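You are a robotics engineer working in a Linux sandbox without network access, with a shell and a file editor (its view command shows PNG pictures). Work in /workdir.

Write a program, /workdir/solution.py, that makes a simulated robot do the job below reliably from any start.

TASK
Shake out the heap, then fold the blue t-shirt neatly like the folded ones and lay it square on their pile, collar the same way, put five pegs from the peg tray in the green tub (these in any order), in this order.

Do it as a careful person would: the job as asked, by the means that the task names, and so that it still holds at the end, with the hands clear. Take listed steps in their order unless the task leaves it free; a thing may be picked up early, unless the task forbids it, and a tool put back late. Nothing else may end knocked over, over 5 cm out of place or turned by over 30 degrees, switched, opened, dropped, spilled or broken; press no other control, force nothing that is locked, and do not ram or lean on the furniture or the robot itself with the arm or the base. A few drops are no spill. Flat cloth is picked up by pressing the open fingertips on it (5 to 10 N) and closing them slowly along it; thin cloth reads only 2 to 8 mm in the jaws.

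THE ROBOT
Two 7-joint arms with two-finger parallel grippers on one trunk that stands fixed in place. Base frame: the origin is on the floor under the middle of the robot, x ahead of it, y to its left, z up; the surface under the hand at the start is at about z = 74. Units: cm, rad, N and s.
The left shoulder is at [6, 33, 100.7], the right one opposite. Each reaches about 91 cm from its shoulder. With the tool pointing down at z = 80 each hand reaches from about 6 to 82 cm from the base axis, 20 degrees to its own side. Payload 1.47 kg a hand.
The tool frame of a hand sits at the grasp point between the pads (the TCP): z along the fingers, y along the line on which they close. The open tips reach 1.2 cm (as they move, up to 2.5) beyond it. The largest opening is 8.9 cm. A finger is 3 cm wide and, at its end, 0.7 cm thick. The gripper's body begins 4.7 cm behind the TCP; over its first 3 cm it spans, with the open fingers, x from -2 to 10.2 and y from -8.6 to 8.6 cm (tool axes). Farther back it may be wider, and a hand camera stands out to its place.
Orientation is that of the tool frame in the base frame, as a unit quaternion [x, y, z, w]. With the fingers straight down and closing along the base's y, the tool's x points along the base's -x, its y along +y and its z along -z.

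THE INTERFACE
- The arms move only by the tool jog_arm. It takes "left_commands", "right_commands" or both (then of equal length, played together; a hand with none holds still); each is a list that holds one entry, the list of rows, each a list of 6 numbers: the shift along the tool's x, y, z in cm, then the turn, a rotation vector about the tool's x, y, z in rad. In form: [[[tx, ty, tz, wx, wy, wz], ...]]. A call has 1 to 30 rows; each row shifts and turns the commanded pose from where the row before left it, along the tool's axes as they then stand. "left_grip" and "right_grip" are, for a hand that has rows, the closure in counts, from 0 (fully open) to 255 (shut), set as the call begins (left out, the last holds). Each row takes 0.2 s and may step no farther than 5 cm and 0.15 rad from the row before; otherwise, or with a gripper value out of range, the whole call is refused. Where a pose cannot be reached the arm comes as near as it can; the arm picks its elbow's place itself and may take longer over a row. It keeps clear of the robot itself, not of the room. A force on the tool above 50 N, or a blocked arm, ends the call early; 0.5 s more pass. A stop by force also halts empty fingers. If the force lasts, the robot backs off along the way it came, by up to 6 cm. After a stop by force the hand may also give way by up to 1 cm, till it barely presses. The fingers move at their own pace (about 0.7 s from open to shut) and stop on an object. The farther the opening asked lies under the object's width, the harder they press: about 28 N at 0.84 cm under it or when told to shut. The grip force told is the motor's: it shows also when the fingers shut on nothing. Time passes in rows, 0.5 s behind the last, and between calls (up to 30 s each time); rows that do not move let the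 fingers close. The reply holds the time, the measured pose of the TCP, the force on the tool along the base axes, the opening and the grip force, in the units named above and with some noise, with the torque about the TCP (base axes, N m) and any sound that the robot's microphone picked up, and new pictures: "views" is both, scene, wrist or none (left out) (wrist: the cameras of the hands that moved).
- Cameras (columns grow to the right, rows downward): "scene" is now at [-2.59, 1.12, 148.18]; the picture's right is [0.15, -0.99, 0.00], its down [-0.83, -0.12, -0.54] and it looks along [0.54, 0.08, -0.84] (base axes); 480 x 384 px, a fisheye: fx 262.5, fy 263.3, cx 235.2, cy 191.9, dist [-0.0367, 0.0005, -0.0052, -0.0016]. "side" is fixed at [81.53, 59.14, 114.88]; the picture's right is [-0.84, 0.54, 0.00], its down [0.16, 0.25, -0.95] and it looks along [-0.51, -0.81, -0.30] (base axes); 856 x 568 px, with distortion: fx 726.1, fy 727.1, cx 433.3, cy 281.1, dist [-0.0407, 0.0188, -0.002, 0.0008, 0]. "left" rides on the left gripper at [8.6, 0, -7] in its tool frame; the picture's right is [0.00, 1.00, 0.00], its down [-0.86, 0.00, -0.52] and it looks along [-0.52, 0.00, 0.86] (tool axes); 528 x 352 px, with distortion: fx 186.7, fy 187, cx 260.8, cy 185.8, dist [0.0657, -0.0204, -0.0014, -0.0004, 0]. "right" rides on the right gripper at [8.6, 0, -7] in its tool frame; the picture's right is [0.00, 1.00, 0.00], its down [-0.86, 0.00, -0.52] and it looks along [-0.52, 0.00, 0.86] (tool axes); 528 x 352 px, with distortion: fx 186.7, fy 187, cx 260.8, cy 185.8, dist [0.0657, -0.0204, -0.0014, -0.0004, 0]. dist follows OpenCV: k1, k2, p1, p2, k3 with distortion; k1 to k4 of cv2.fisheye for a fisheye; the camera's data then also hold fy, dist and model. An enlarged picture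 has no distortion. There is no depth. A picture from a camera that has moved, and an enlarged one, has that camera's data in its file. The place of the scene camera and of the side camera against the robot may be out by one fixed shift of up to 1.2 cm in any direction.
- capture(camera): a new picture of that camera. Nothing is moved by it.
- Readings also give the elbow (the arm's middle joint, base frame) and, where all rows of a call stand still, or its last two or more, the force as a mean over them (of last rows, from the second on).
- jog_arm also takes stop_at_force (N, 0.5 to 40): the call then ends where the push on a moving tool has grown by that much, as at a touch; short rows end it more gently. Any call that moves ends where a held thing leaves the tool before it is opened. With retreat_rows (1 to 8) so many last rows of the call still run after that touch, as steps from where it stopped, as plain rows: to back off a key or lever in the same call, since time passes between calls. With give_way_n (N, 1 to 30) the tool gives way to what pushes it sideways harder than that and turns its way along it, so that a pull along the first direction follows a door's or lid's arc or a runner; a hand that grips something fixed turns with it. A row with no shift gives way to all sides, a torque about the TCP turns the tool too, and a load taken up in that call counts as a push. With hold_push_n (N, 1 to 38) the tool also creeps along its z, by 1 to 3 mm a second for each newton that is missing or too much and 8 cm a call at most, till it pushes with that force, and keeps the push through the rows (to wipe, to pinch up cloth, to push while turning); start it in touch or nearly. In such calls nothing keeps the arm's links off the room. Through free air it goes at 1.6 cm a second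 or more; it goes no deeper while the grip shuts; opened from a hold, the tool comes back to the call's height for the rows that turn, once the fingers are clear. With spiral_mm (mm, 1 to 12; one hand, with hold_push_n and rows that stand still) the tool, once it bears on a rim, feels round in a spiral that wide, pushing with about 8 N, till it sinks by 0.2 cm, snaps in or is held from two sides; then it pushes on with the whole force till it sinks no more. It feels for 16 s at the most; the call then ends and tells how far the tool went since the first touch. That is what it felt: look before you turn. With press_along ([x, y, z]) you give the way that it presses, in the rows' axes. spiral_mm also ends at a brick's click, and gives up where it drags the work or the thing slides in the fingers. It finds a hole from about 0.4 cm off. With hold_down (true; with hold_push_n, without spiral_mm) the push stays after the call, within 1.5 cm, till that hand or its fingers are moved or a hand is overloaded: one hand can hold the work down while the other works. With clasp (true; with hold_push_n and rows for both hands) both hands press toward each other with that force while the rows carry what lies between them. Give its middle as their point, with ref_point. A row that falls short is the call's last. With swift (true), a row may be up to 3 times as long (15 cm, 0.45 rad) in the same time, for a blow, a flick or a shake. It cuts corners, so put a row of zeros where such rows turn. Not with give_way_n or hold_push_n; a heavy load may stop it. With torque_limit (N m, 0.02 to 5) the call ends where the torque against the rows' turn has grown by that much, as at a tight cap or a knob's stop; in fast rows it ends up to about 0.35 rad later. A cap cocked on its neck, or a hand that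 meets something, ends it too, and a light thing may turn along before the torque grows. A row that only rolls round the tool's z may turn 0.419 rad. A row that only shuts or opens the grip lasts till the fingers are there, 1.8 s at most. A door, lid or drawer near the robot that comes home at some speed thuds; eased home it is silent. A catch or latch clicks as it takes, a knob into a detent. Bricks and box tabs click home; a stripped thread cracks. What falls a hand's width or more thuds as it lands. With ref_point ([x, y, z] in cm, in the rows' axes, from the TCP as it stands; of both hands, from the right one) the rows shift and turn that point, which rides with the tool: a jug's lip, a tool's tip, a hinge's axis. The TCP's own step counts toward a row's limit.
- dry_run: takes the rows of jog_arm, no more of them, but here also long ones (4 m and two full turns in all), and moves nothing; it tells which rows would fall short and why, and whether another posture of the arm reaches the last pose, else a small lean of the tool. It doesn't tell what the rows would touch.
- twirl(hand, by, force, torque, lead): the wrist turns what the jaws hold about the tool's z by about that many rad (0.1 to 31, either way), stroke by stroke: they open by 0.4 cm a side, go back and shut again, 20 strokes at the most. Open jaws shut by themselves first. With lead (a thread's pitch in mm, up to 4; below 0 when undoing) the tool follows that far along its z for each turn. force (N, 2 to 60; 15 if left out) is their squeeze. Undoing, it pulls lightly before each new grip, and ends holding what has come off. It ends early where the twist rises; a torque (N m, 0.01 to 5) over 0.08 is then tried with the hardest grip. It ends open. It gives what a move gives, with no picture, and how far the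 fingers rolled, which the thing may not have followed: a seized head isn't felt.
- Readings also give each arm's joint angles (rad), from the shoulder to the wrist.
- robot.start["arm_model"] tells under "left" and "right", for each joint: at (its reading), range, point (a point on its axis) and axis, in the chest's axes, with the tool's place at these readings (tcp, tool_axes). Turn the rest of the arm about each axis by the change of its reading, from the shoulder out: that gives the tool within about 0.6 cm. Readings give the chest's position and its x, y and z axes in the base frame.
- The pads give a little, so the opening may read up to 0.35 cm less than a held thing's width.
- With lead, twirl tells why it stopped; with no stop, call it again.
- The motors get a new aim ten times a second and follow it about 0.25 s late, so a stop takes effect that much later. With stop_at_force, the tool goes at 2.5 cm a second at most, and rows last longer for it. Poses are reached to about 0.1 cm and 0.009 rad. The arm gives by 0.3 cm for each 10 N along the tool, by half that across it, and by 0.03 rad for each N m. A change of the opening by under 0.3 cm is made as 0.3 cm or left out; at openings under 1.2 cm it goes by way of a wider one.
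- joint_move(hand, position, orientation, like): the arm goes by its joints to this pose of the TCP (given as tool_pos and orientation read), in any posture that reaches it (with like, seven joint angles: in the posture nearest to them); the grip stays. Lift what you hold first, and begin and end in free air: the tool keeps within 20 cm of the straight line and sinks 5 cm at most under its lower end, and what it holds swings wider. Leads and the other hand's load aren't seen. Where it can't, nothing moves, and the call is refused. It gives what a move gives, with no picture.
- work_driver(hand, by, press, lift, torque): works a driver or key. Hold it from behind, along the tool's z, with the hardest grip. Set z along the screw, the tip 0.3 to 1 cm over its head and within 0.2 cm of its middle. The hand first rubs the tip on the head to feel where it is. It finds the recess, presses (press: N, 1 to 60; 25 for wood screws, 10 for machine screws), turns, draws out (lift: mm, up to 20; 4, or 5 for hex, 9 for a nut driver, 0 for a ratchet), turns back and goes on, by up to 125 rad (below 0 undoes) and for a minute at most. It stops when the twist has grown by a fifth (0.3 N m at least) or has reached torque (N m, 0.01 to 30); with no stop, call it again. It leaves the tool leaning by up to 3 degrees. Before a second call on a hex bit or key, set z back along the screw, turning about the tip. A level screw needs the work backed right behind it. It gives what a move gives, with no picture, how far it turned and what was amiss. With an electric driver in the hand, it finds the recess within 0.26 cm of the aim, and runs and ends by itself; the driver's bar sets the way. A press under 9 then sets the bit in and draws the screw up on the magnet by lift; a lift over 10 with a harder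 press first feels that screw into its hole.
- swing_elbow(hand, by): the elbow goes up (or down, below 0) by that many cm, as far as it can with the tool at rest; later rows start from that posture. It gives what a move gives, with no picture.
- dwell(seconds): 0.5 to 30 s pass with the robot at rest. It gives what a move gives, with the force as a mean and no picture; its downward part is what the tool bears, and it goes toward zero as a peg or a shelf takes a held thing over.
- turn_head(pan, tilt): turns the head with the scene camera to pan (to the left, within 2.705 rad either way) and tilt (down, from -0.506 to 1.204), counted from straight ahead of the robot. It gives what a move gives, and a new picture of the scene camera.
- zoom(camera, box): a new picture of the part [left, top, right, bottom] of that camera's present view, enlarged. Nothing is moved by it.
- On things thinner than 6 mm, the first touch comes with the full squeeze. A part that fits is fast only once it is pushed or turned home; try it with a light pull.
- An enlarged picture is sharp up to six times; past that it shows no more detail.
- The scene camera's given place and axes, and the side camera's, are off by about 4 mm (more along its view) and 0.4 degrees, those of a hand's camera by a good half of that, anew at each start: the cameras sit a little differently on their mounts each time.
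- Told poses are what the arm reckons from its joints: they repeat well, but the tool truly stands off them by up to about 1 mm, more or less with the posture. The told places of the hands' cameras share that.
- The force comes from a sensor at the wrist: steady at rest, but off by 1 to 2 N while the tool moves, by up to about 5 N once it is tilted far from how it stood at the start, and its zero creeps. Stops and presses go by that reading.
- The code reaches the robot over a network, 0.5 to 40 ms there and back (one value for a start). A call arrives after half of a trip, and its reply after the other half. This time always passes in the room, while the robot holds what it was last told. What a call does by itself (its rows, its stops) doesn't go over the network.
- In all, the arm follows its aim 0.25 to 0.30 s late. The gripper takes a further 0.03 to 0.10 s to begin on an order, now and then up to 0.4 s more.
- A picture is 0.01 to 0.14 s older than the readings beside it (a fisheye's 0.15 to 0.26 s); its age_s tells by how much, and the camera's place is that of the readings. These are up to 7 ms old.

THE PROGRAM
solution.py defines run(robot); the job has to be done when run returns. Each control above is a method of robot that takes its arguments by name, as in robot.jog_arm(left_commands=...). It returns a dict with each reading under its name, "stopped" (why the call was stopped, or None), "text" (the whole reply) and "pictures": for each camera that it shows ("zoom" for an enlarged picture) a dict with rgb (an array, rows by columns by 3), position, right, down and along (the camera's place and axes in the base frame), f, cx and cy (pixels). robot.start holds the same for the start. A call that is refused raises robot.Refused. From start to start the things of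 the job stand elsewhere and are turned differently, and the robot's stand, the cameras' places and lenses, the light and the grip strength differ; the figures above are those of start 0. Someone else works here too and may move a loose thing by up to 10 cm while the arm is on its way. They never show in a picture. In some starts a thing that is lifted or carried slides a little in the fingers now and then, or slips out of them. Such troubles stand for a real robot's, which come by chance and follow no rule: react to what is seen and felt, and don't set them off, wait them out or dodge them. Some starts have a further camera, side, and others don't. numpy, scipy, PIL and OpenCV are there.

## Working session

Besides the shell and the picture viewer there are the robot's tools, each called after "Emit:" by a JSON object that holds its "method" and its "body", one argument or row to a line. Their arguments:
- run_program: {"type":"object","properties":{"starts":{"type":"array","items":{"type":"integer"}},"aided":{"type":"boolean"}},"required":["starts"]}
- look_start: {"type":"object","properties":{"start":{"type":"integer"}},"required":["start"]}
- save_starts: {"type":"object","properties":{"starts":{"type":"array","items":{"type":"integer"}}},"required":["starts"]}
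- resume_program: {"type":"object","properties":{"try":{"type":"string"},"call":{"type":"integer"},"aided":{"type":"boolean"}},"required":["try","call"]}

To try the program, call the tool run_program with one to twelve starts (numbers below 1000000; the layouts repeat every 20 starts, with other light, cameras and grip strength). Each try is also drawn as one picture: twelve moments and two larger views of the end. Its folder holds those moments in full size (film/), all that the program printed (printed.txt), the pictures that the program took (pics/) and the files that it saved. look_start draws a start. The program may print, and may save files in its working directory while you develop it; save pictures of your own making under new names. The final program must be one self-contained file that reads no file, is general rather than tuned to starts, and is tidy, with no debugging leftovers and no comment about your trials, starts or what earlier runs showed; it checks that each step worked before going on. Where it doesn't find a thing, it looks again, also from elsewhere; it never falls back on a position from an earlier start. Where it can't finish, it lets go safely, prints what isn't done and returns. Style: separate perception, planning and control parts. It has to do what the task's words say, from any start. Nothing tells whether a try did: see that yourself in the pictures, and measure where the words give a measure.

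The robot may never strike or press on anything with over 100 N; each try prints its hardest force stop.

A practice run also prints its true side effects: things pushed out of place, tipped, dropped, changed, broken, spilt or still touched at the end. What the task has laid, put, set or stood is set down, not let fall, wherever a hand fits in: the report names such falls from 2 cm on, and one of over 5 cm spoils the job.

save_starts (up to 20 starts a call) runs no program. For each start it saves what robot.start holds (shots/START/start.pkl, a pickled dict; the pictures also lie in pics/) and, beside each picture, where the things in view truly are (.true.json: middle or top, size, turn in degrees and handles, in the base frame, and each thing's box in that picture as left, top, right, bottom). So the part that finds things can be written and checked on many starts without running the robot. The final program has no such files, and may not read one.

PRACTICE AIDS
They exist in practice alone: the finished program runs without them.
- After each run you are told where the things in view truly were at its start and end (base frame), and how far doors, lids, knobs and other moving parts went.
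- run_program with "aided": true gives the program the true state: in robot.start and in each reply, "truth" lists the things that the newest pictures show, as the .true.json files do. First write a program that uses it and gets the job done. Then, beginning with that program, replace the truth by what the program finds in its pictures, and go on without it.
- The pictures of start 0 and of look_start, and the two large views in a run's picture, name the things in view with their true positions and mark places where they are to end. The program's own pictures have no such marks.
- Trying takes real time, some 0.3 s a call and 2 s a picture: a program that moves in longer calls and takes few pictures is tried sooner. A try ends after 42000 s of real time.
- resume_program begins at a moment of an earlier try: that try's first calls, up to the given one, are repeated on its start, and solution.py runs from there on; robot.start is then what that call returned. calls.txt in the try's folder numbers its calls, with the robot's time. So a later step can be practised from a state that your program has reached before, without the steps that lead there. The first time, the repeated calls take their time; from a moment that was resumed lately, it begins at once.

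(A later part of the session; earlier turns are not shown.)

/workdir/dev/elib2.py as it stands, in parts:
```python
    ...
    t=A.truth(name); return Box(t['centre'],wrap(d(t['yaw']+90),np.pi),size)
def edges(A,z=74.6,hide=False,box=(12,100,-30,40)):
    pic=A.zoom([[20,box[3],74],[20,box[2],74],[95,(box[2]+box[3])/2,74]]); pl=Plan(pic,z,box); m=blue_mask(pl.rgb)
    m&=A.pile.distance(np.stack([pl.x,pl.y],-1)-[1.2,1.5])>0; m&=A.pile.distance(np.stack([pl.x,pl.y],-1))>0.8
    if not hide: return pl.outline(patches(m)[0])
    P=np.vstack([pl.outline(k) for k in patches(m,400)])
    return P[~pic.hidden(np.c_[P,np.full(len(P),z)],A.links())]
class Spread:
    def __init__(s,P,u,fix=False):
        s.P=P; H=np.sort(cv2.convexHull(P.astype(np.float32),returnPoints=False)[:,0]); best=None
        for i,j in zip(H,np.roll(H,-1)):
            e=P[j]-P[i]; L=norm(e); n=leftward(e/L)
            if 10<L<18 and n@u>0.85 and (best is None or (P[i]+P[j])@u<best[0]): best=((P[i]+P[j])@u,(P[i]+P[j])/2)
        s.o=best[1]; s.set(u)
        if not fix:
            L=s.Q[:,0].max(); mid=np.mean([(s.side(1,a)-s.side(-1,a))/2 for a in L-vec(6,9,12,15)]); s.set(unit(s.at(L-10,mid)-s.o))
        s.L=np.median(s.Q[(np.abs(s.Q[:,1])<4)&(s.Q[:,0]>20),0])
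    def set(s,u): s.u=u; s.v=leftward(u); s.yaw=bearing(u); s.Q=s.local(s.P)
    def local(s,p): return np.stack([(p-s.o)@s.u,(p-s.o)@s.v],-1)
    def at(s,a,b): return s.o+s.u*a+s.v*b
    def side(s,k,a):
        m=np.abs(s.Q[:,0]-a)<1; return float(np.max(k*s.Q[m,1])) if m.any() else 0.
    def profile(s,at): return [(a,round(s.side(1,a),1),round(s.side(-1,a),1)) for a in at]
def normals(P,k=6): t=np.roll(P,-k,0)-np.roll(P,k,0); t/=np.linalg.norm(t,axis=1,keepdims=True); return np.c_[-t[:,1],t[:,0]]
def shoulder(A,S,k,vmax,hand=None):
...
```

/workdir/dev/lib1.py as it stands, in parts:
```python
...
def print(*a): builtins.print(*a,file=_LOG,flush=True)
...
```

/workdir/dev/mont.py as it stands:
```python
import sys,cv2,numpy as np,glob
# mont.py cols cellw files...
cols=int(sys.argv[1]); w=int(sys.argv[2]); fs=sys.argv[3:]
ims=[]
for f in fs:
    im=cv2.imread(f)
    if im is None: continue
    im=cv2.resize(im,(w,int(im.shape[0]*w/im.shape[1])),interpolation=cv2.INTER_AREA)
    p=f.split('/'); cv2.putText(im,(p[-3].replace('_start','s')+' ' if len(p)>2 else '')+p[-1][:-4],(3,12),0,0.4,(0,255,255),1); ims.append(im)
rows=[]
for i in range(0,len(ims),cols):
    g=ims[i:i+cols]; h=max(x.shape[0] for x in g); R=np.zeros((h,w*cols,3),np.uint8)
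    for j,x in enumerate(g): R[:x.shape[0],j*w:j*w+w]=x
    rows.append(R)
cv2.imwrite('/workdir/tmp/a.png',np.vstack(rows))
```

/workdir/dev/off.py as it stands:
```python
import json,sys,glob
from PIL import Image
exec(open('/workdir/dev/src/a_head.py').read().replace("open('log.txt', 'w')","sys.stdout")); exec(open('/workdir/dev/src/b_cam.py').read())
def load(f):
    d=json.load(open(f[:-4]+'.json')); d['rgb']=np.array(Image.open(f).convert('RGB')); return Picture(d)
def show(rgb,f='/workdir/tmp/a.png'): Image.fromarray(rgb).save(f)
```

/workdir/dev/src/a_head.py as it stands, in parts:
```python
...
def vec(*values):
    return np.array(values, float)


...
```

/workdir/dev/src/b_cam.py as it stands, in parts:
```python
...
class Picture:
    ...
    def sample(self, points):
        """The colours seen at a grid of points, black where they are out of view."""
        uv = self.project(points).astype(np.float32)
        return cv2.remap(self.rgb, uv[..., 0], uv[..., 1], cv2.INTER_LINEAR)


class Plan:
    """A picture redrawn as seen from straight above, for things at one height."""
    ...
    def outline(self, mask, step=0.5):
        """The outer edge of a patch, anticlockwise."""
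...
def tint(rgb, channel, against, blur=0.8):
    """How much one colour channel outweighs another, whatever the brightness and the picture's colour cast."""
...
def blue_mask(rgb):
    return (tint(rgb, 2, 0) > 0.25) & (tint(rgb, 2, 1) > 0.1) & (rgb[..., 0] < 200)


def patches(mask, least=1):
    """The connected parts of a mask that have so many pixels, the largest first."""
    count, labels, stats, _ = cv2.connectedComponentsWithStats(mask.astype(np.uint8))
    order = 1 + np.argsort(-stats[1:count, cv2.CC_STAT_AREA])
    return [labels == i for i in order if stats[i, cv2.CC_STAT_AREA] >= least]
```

View /workdir/tmp/a.png

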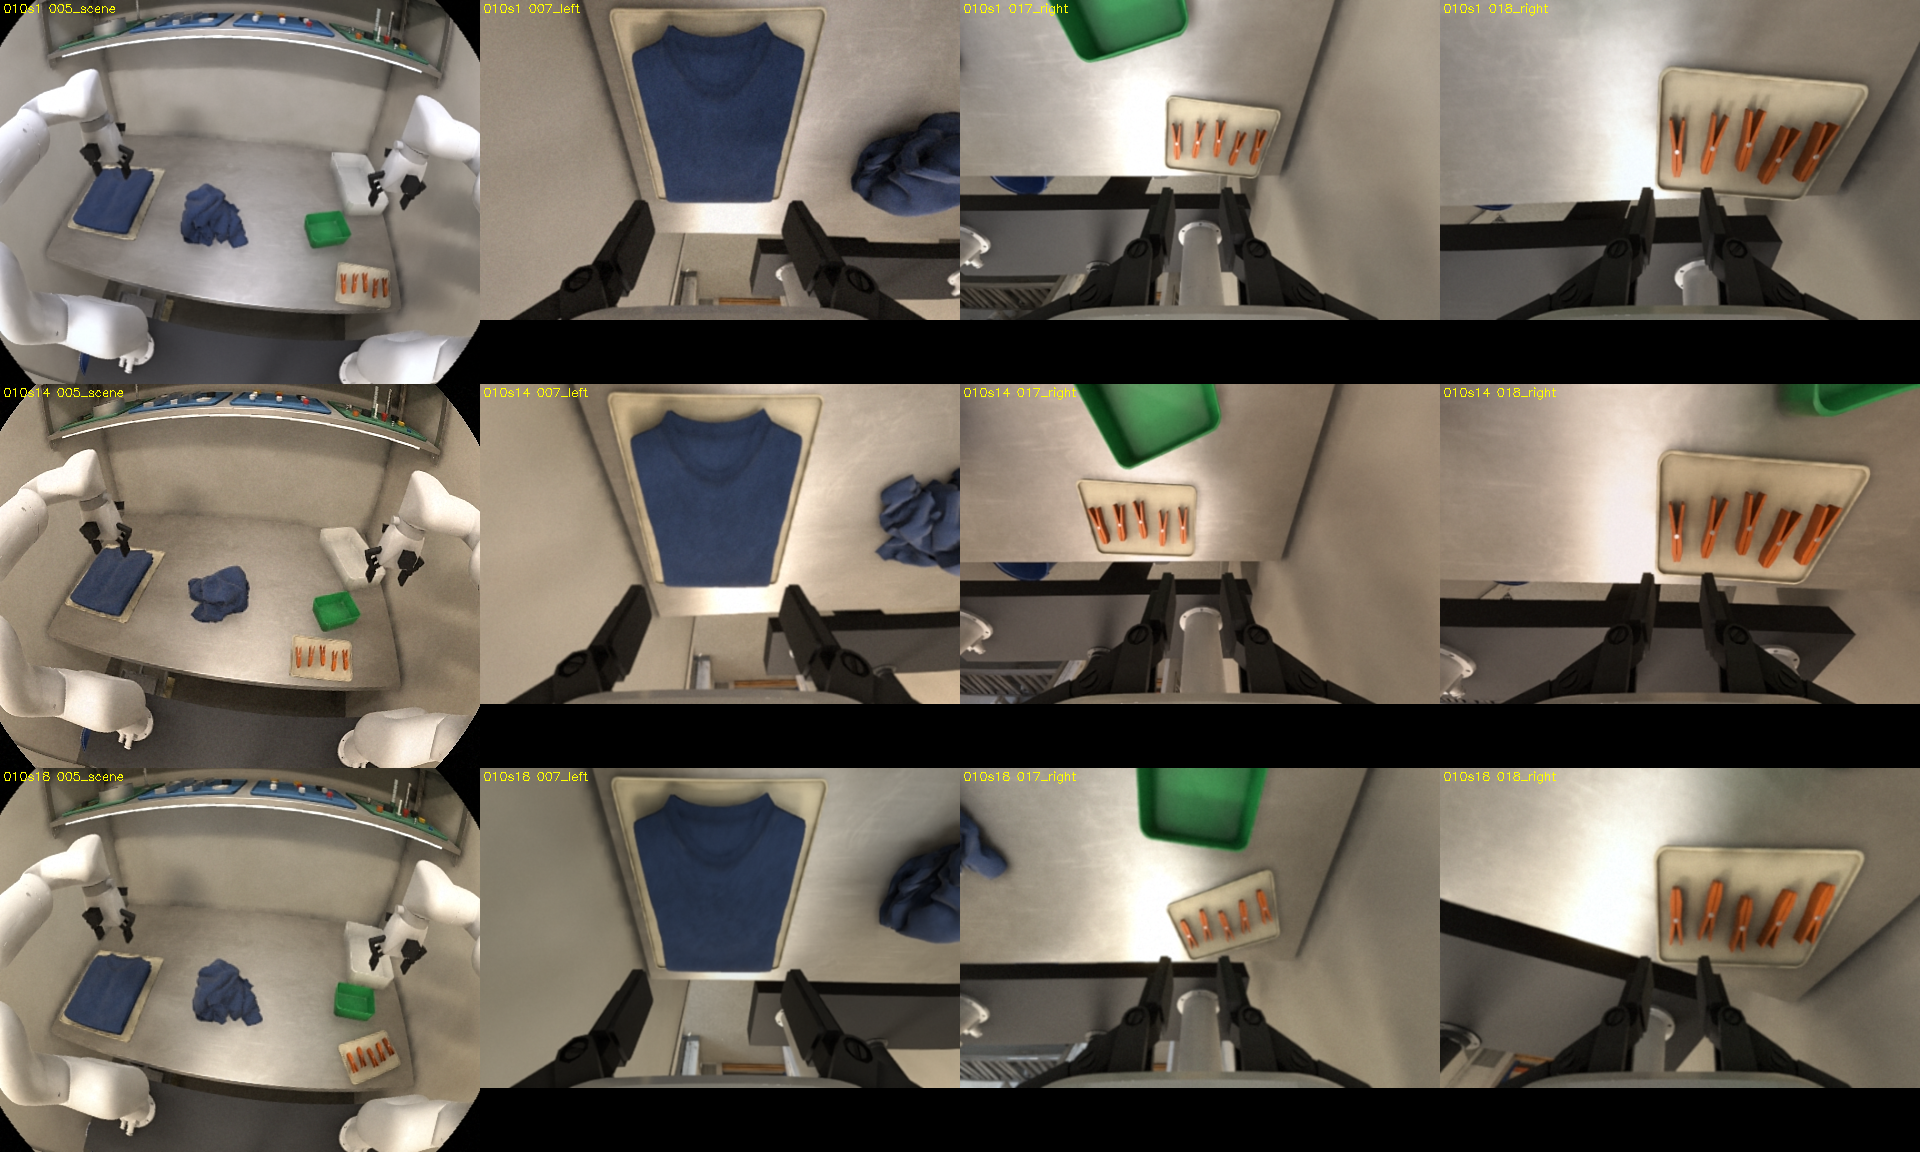

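```bash
cd /workdir; cat > tmp/t1.py <<'E'
exec(open('/workdir/dev/off.py').read())
rows=[]
for s in (1,3,6,7,11,14,16,18):
    T=json.load(open(f'/workdir/runs/010_start{s}/t0.json')); g=lambda n:[t for t in T if t['name']==n]
    print(s,[(t['name'],t['centre'],t['yaw']) for t in T if t['name'] in('linen tray','folded t-shirt','laundry basket')],[t.get('size') for t in g('laundry basket')])
    c=g('linen tray')[0]['centre']; pc=g('peg tray')[0]['centre']
    a=Plan(load(f'/workdir/runs/010_start{s}/pics/007_left.png'),75.2,(c[0]-26,c[0]+26,c[1]-24,c[1]+24),0.2)
    b=Plan(load(f'/workdir/runs/010_start{s}/pics/017_right.png'),75.2,(pc[0]-20,pc[0]+32,pc[1]-22,pc[1]+22),0.2)
    ims=[]
    for p in (a,b):
        y=tint(p.rgb,1,2); ims+=[p.rgb[::-1,::-1],cv2.applyColorMap(np.clip(128+y*600,0,255).astype(np.uint8),cv2.COLORMAP_JET)[::-1,::-1,::-1]]
    rows.append(np.hstack(ims))
show(np.hstack([np.vstack(rows[:4]),np.vstack(rows[4:])]))
E
python3 tmp/t1.py
```

```text
1 [('folded t-shirt', [60.9, 62.4, 77.4], -88.0), ('folded t-shirt', [62.1, 62.8, 75.4], -89.0), ('linen tray', [61.3, 62.5, 74.6], -89.0)] []
3 [('folded t-shirt', [57.4, 47.5, 77.4], -85.0), ('folded t-shirt', [58.6, 48.2, 75.4], -86.0), ('linen tray', [57.9, 47.6, 74.6], -86.0)] []
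6 [('folded t-shirt', [47.5, 54.6, 77.4], -90.0), ('folded t-shirt', [48.8, 54.8, 75.4], -91.0), ('linen tray', [47.9, 54.7, 74.6], -90.0)] []
7 [('folded t-shirt', [50.9, 52.7, 77.4], -88.0), ('folded t-shirt', [52.1, 53.1, 75.4], -88.0), ('linen tray', [51.4, 52.7, 74.6], -88.0)] []
11 [('folded t-shirt', [57.9, 47.6, 77.4], -86.0), ('folded t-shirt', [59.0, 48.3, 75.4], -86.0), ('linen tray', [58.3, 47.6, 74.6], -86.0)] []
14 [('folded t-shirt', [59.3, 63.2, 77.4], -94.0), ('folded t-shirt', [60.6, 62.8, 75.4], -94.0), ('linen tray', [59.8, 63.2, 74.6], -94.0)] []
16 [('folded t-shirt', [46.2, 53.2, 77.4], -89.0), ('folded t-shirt', [47.4, 53.5, 75.4], -90.0), ('linen tray', [46.7, 53.3, 74.6], -90.0)] []
18 [('folded t-shirt', [45.8, 59.0, 77.4], -90.0), ('folded t-shirt', [47.1, 59.2, 75.4], -91.0), ('linen tray', [46.2, 59.1, 74.6], -90.0)] []
```

View /workdir/tmp/a.png

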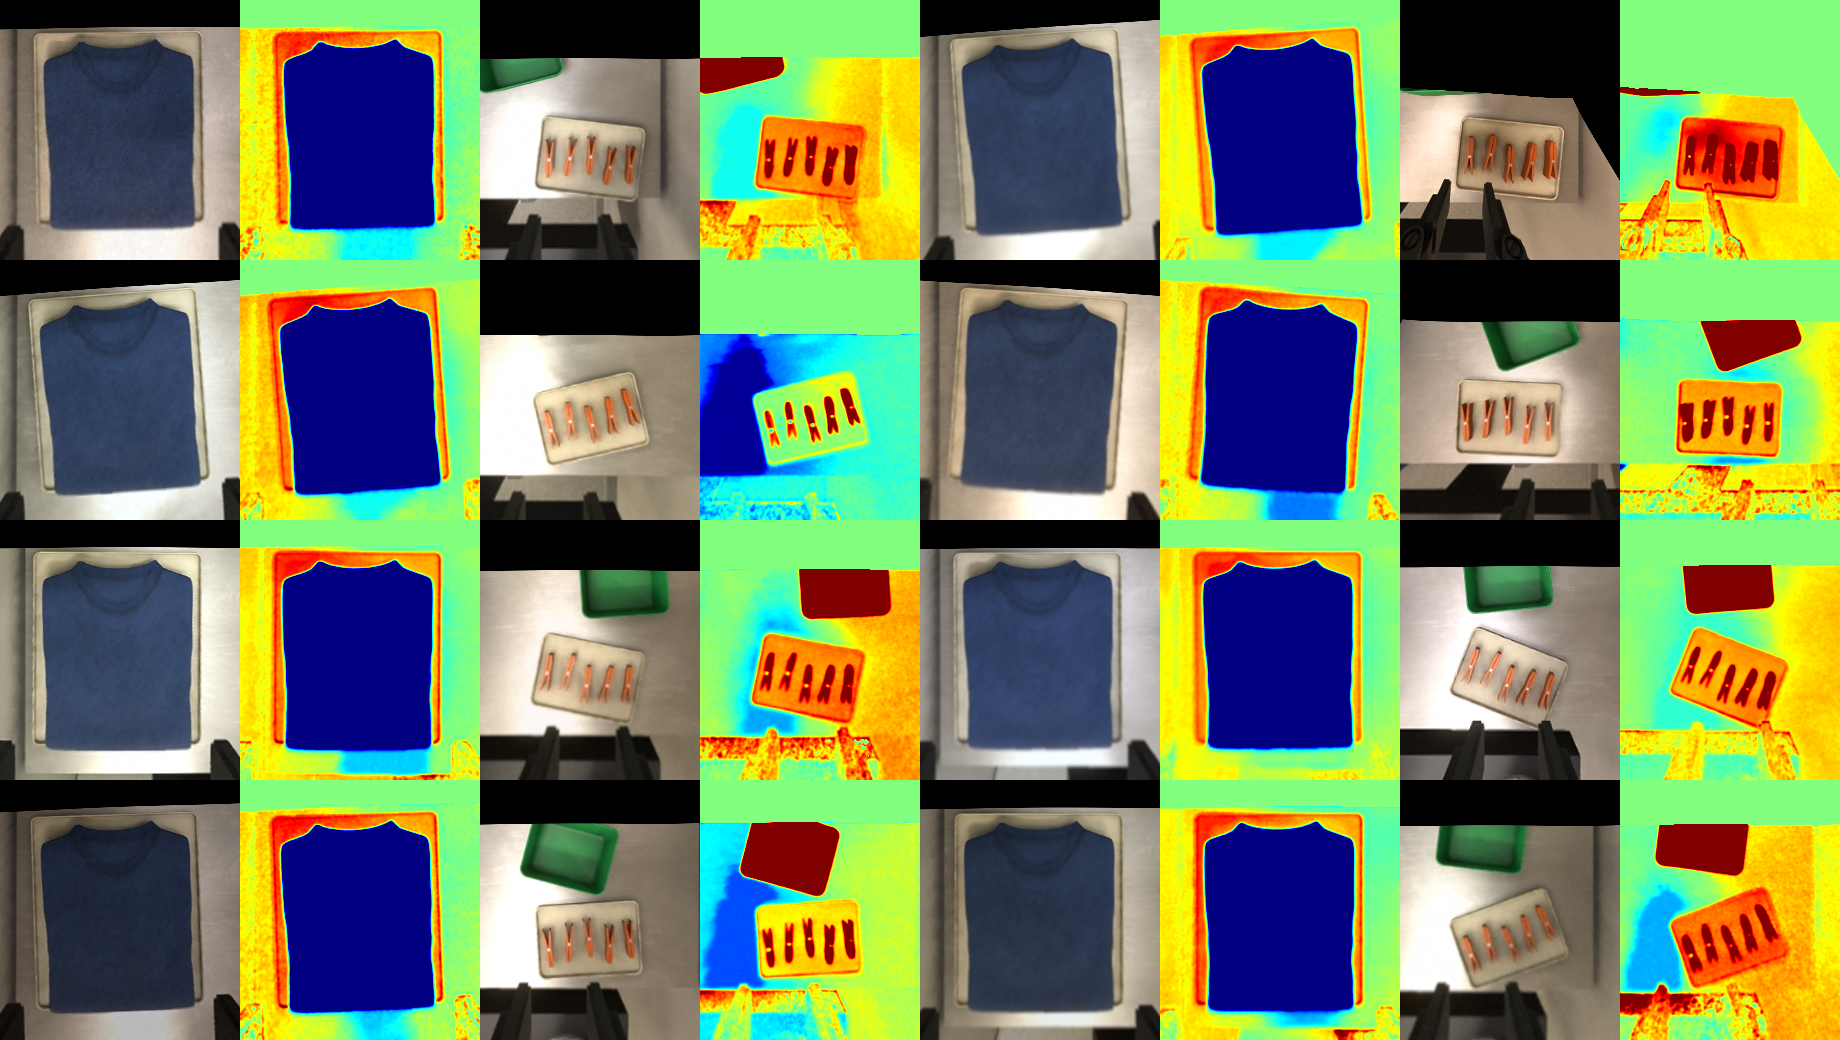

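```bash
cd /workdir; cat > tmp/t2.py <<'E'
exec(open('/workdir/dev/off.py').read()); exec(open('/workdir/dev/elib2.py').read().split('def edges')[0]); src=open('/workdir/dev/elib2.py').read(); exec(src[src.index('class Spread'):src.index('def normals')])
ims=[]
for f in ('021_start13/pics/102','021_start13/pics/121','027_start13/pics/121'):
    p=load(f'/workdir/runs/{f}_zoom.png'); pl=Plan(p,74.6,(12,100,-30,40.5)); m=blue_mask(pl.rgb); P=pl.outline(patches(m)[0]); S=Spread(P,vec(1,0.09))
    print(S.o,S.u,S.L); print(cv2.approxPolyDP(S.Q.astype(np.float32),0.6,True)[:,0].round(1).tolist())
    a,b=np.meshgrid(np.arange(-4,74,0.1),np.arange(-37,37,0.1),indexing='ij'); W=S.o+a[...,None]*S.u+b[...,None]*S.v
    im=p.sample(np.dstack([W,np.full_like(a,74.6)]))[::-1,::-1]; ims.append(np.clip(im*1.5,0,255).astype(np.uint8))
show(np.hstack(ims))
E
python3 tmp/t2.py
```

```text
[24.3  3.4] [1. 0.] 67.71477935162106
[[15.899999618530273, 34.29999923706055], [6.099999904632568, 21.200000762939453], [1.399999976158142, 9.100000381469727], [-0.30000001192092896, 7.400000095367432], [1.600000023841858, 3.5999999046325684], [2.200000047683716, -0.8999999761581421], [0.4000000059604645, -7.5], [3.700000047683716, -11.899999618530273], [6.199999809265137, -13.300000190734863], [11.0, -22.5], [13.899999618530273, -24.399999618530273], [20.799999237060547, -23.200000762939453], [24.399999618530273, -24.600000381469727], [28.100000381469727, -21.799999237060547], [36.5, -22.799999237060547], [59.5, -22.899999618530273], [64.80000305175781, -24.100000381469727], [67.80000305175781, -23.799999237060547], [67.69999694824219, 22.299999237060547], [66.0, 23.299999237060547], [27.700000762939453, 23.200000762939453], [27.100000381469727, 23.799999237060547], [28.100000381469727, 28.600000381469727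], [22.200000762939453, 31.200000762939453], [17.799999237060547, 34.599998474121094]]
[21.7  2.4] [1.  0.1] 66.20328325973284
[[15.699999809265137, 35.400001525878906], [4.900000095367432, 21.100000381469727], [-0.10000000149011612, 7.099999904632568], [1.399999976158142, 2.700000047683716], [0.10000000149011612, -7.099999904632568], [0.8999999761581421, -10.399999618530273], [6.800000190734863, -23.600000381469727], [11.0, -29.200000762939453], [15.699999809265137, -28.899999618530273], [27.100000381469727, -23.899999618530273], [57.900001525878906, -23.100000381469727], [66.19999694824219, -23.899999618530273], [66.30000305175781, 22.200000762939453], [63.099998474121094, 23.299999237060547], [26.299999237060547, 23.600000381469727], [25.799999237060547, 24.200000762939453], [27.399999618530273, 28.799999237060547], [17.5, 36.0]]
[21.7  2.4] [1.  0.1] 66.19876215522703
[[15.800000190734863, 35.400001525878906], [4.900000095367432, 21.200000762939453], [-0.10000000149011612, 7.099999904632568], [1.399999976158142, 2.5999999046325684], [0.10000000149011612, -7.099999904632568], [0.8999999761581421, -10.5], [6.800000190734863, -23.700000762939453], [11.0, -29.200000762939453], [15.699999809265137, -28.899999618530273], [27.100000381469727, -23.899999618530273], [57.900001525878906, -23.100000381469727], [66.19999694824219, -23.899999618530273], [66.30000305175781, 22.100000381469727], [63.099998474121094, 23.299999237060547], [26.299999237060547, 23.5], [25.700000762939453, 24.200000762939453], [27.399999618530273, 28.799999237060547], [17.5, 35.900001525878906]]
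```

View /workdir/tmp/a.png

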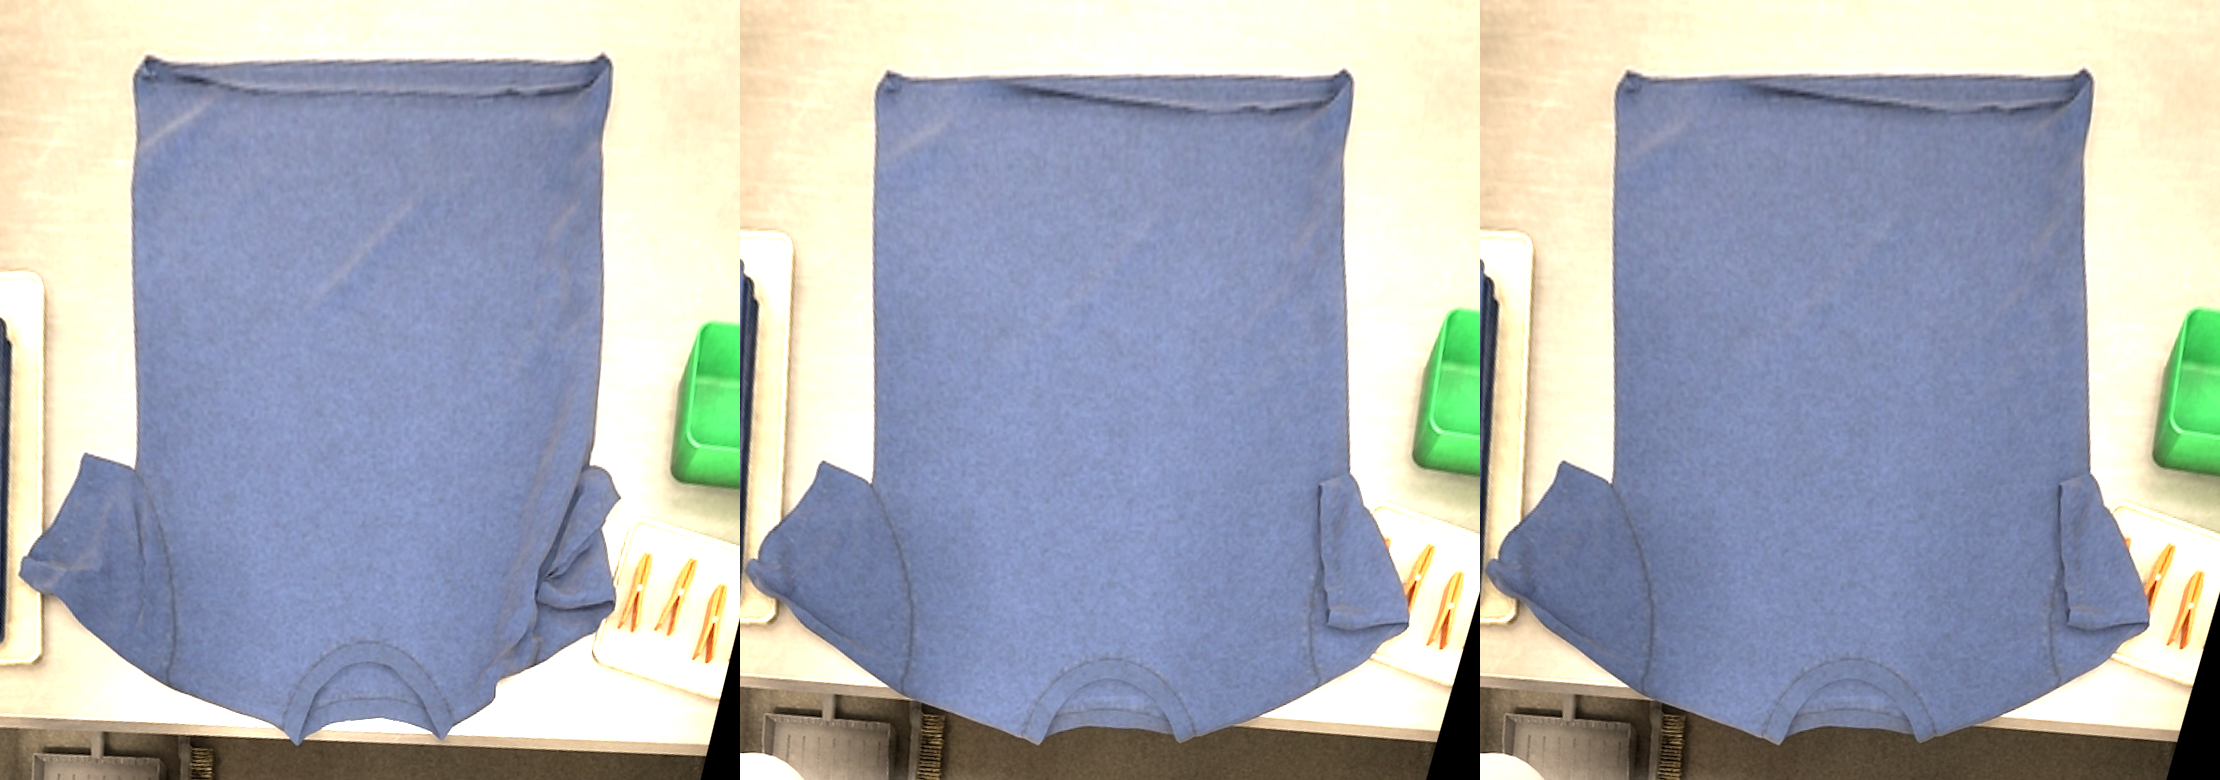

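```bash
cd /workdir; cat runs/022_start13/log.txt | cut -c1-260; sed -n '/^def carry/,/^def setup/p' runs/022_start13/solution.py | head -20; ls runs/022_start13/pics; python3 dev/mont.py 4 480 runs/022_start13/pics/*.png; python3 -c "
import pickle;m=pickle.load(open('shots/0/start.pkl','rb'))['arm_model'];print(m)"
```

```text
[6 276.8s 918] rim L [51.1 37.7 74.6] 0.48 [0.4 2.7 1. ] R [ 42. -32. 102.] 2.69 [-0.2  0.1  0.1] j1j3 [-0.  0.] [0. 0.]
      hem [[34.5, -4.3, 77.8], [33.0, 11.4, 75.4]] slv [[38.0, 9.3, 76.3], [31.6, -0.9, 76.7]] neck [25.6, 2.6, 69.7] open 0.3 top 79.4
[7 279.4s 923] slid L [44.8 25.5 74.6] 0.51 [3.3 5.9 1.1] R [ 42. -32. 102.] 2.69 [-0.1  0.1  0.1] j1j3 [0.2 0.1] [0. 0.]
      hem [[34.5, -4.3, 77.8], [33.0, 11.4, 75.4]] slv [[38.0, 9.3, 76.3], [31.6, -0.9, 76.7]] neck [25.6, 2.6, 69.7] open 0.3 top 79.4
[{'name': 'folded t-shirt', 'centre': [44.1, 42.1, 77.4], 'size': [28.6, 37.2, 2.0], 'yaw': -89.0, 'tilt': 0, 'foot_top_z': [76.5, 78.4]}, {'name': 'folded t-shirt', 'centre': [45.3, 42.4, 75.4], 'size': [28.6, 37.2, 2.0], 'yaw': -89.0, 'tilt': 0, 'foot_top_z'
{'left': 15.051955764524621, 'right': -11.726690127478046} {'left': np.float64(35.861736396710135), 'right': np.float64(35.88038236692666)}
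[15 293.7s 954] pressed L [55.  18.7 74.3] 6.08 [-0.7  0.9  5.8] R [57.4 -7.9 74.4] 6.11 [-0.6  0.4  4.9] j1j3 [0.1 0.2] [0.3 0.2]
      hem [[34.5, -4.3, 77.8], [33.0, 11.5, 75.4]] slv [[38.0, 9.4, 76.3], [31.6, -0.9, 76.7]] neck [25.6, 2.6, 69.7] open 0.3 top 79.4
[16 296.5s 998] shut L [55.1 18.6 74.7] 0.77 [ 0.7 -0.2  7.3] R [57.5 -7.7 74.8] 0.8 [0.1 1.2 7. ] j1j3 [0.1 0.2] [0.3 0.2]
      hem [[36.7, -4.7, 77.7], [34.9, 12.1, 75.4]] slv [[40.1, 9.6, 76.3], [33.7, -1.3, 76.8]] neck [24.8, 2.3, 71.8] open 0.3 top 79.2
[17 300.9s 1055] hang L [ 42.1  17.6 117.5] 0.72 [ 0.3 -0.1 -1.2] R [ 44.5  -9.  117.5] 0.77 [-0.2  0.7 -0.8] j1j3 [0.1 0.2] [0.3 0.3]
      hem [[41.1, -7.4, 93.9], [39.1, 17.1, 93.5]] slv [[38.7, 10.7, 97.8], [40.3, -3.2, 90.6]] neck [44.3, 3.3, 81.4] open 0.08 top 120.6
[20 306.5s 1121] above L [ 63.3  57.4 117.3] 0.72 [ 0.1 -2.3 -0.5] R [ 63.9  30.9 117.2] 0.77 [-1.2  2.  -0.5] j1j3 [-0.2 -0.2] [0.7 0.2]
      hem [[65.3, 33.0, 93.7], [62.6, 59.8, 92.9]] slv [[61.6, 56.6, 90.7], [63.2, 36.8, 91.1]] neck [67.8, 42.0, 82.0] open 0.08 top 120.6
[22 309.9s 1159] touch L [ 55.5  57.4 107.9] 0.72 [ 0.  -1.9 -0.5] R [ 56.   30.5 108. ] 0.72 [-0.7  1.6 -0.4] j1j3 [-0.3 -0.2] [0.7 0.3]
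      hem [[54.9, 32.3, 83.9], [53.5, 58.4, 83.4]] slv [[52.7, 54.1, 81.3], [53.2, 36.5, 81.4]] neck [64.9, 42.4, 74.3] open 0.13 top 111.6
[24 315.6s 1229] laid L [27.2 56.7 80.2] 0.72 [ 0.1 -1.7  2.1] R [27.9 30.1 80.2] 0.72 [-1.2  2.   1.4] j1j3 [-0.2 -1.2] [ 1.2 -0. ]
      hem [[49.0, 30.4, 79.7], [45.9, 63.2, 74.9]] slv [[51.1, 54.5, 78.5], [51.3, 37.2, 78.5]] neck [62.9, 41.9, 78.2] open 0.35 top 84.0
[31 329.4s 1272] released L [ 30.   -0.1 100. ] 3.52 [0.5 0.3 0.1] R [ 42.  -32.  101.9] 3.52 [-0.4  0.2  0.2] j1j3 [0.3 0.6] [0. 0.]
      hem [[49.1, 30.4, 79.6], [45.9, 63.2, 74.9]] slv [[51.1, 54.5, 78.5], [51.3, 37.2, 78.5]] neck [62.9, 41.9, 78.1] open 0.37 top 82.3
{'name': 'blue t-shirt', 'centre': [41.2, 43.2, 79.4], 'corners': [[24.7, 29.1, 81.0], [60.9, 29.4, 79.6], [62.0, 55.5, 78.5], [25.9, 58.7, 79.0]], 'top_z': 82.3, 'own_corners': [[49.1, 30.4, 79.6], [45.9, 63.2, 74.9], [51.1, 54.5, 78.5], [51.3, 37.2, 78.5]], 
def carry(A,S,pile):
    L=S.L; vv={h:k*(S.side(k,L-4)-2.0) for h,k in SIDE.items()}; ue={h:np.max(S.Q[np.abs(S.Q[:,1]-vv[h])<1.5,0]) for h in SIDE}; log(vv,ue)
    A.pinch({h:aim(S.at(ue[h]-1.2,vv[h]),74.6,S.yaw+k*d(90)) for h,k in SIDE.items()},opening=6)
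    um=np.mean(list(ue.values()))
    up=lambda back,z:{h:aim(S.at(um-back+(ue[h]-um)*(back<5),vv[h]),z,S.yaw+k*d(90)) for h,k in SIDE.items()}
    A.move(up(2.5,81),up(14,82+L),step=2.5); A.note('hang'); A.capture('scene')
    top=78.4; far=pile.size[0]/2
    on=lambda a,z,lean=0:{h:aim(pile.at(a,vv[h]),z,pile.yaw+k*d(90),lean) for h,k in SIDE.items()}
    A.move(on(far+1,top+L+3),step=3); A.still(SIDE,rows=3); A.note('above'); A.view=Picture(A.call('turn_head',pan=0.45,tilt=0.8)['pictures']['scene'])
    A.move(on(far,top+L-2.5),on(far-7,top+L-6.5),step=2); A.note('touch'); A.capture('scene')
    A.move(on(far-L+5,top+8,0.4),on(far-L+1.0,top+1.5,0.7),step=2); A.note('laid'); A.capture('scene')
    A.still(SIDE,jaws=3.5); A.move({h:A.shifted(h,x=-4,z=4) for h in SIDE}); A.park(['right']); A.move({'left':A.shifted('left',z=12)}); A.take_posture('left',aim((35,75),110)) if 0 else A.take_posture('left',aim((30,0),100))
    A.note('released'); c=pile.centre; A.zoom([[c[0]+a,c[1]+b,78] for a in (-23,23) for b in (-20,20)]); log(A.truth())
def setup(A):
178_scene.json
178_scene.png
179_zoom.json
179_zoom.png
188_scene.json
188_scene.png
196_scene.json
196_scene.png
199_scene.json
199_scene.png
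201_scene.json
201_scene.png
203_scene.json
203_scene.png
210_zoom.json
210_zoom.png
{'left': {'at': [0.55885, 0.21904, 0.19844, 1.45037, -0.04294, 1.4762, -2.38482], 'range': [[-3.05433, 3.05433], [-2.02458, 2.05949], [-3.05433, 3.05433], [-0.05236, 3.15905], [-3.05433, 3.05433], [-1.65806, 3.10669], [-3.05433, 3.05433]], 'point': [[6.0, 33.0, 0.0], [6.0, 33.0, 0.0], [11.4, 29.62, 28.6], [15.11, 26.08, 27.48], [40.66, 2.42, 31.96], [40.66, 2.42, 31.96], [46.19, -2.8, 22.26]], 'axis': [[0.0, 0.0, -1.0], [0.5302, 0.8479, 0.0], [-0.1842, 0.1152, -0.9761], [0.683, 0.7292, -0.0428], [-0.7239, 0.6835, 0.0942], [0.6865, 0.7271, -0.0001], [-0.0001, 0.0002, 1.0]], 'slides': [False, False, False, False, False, False, False], 'tcp': [46.19, -2.81, 7.28], 'tool_axes': [[-1.0, 0.0, -0.0001], [0.0, 1.0, -0.0003], [0.0001, -0.0002, -1.0]]}, 'right': {'at': [-1.07163, -0.6271, 0.59533, 2.07205, 0.33632, 1.60692, 2.58344], 'range': [[-3.05433, 3.05433], [-2.02458, 2.05949], [-3.05433, 3.05433], [-0.05236, 3.15905], [-3.05433, 3.05433], [-1.65806, 3.10669], [-3.05433, 3.05433]], 'point': [[6.0, -33.0, 0.0], [6.0, -33.0, 0.0], [-2.23, -17.9, 23.72], [2.04, -19.58, 26.28], [32.21, -35.37, 34.86], [32.21, -35.37, 34.86], [38.67, -39.39, 25.16]], 'axis': [[0.0, 0.0, 1.0], [0.8779, 0.4788, 0.0], [-0.281, 0.5152, 0.8097], [0.5095, 0.795, -0.3291], [0.8482, -0.5283, 0.0371], [0.5286, 0.8488, 0.0007], [0.0012, 0.0001, -1.0]], 'slides': [False, False, False, False, False, False, False], 'tcp': [38.69, -39.38, 10.18], 'tool_axes': [[-1.0, -0.0011, -0.0012], [-0.0011, 1.0, 0.0001], [0.0012, 0.0001, -1.0]]}}
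```

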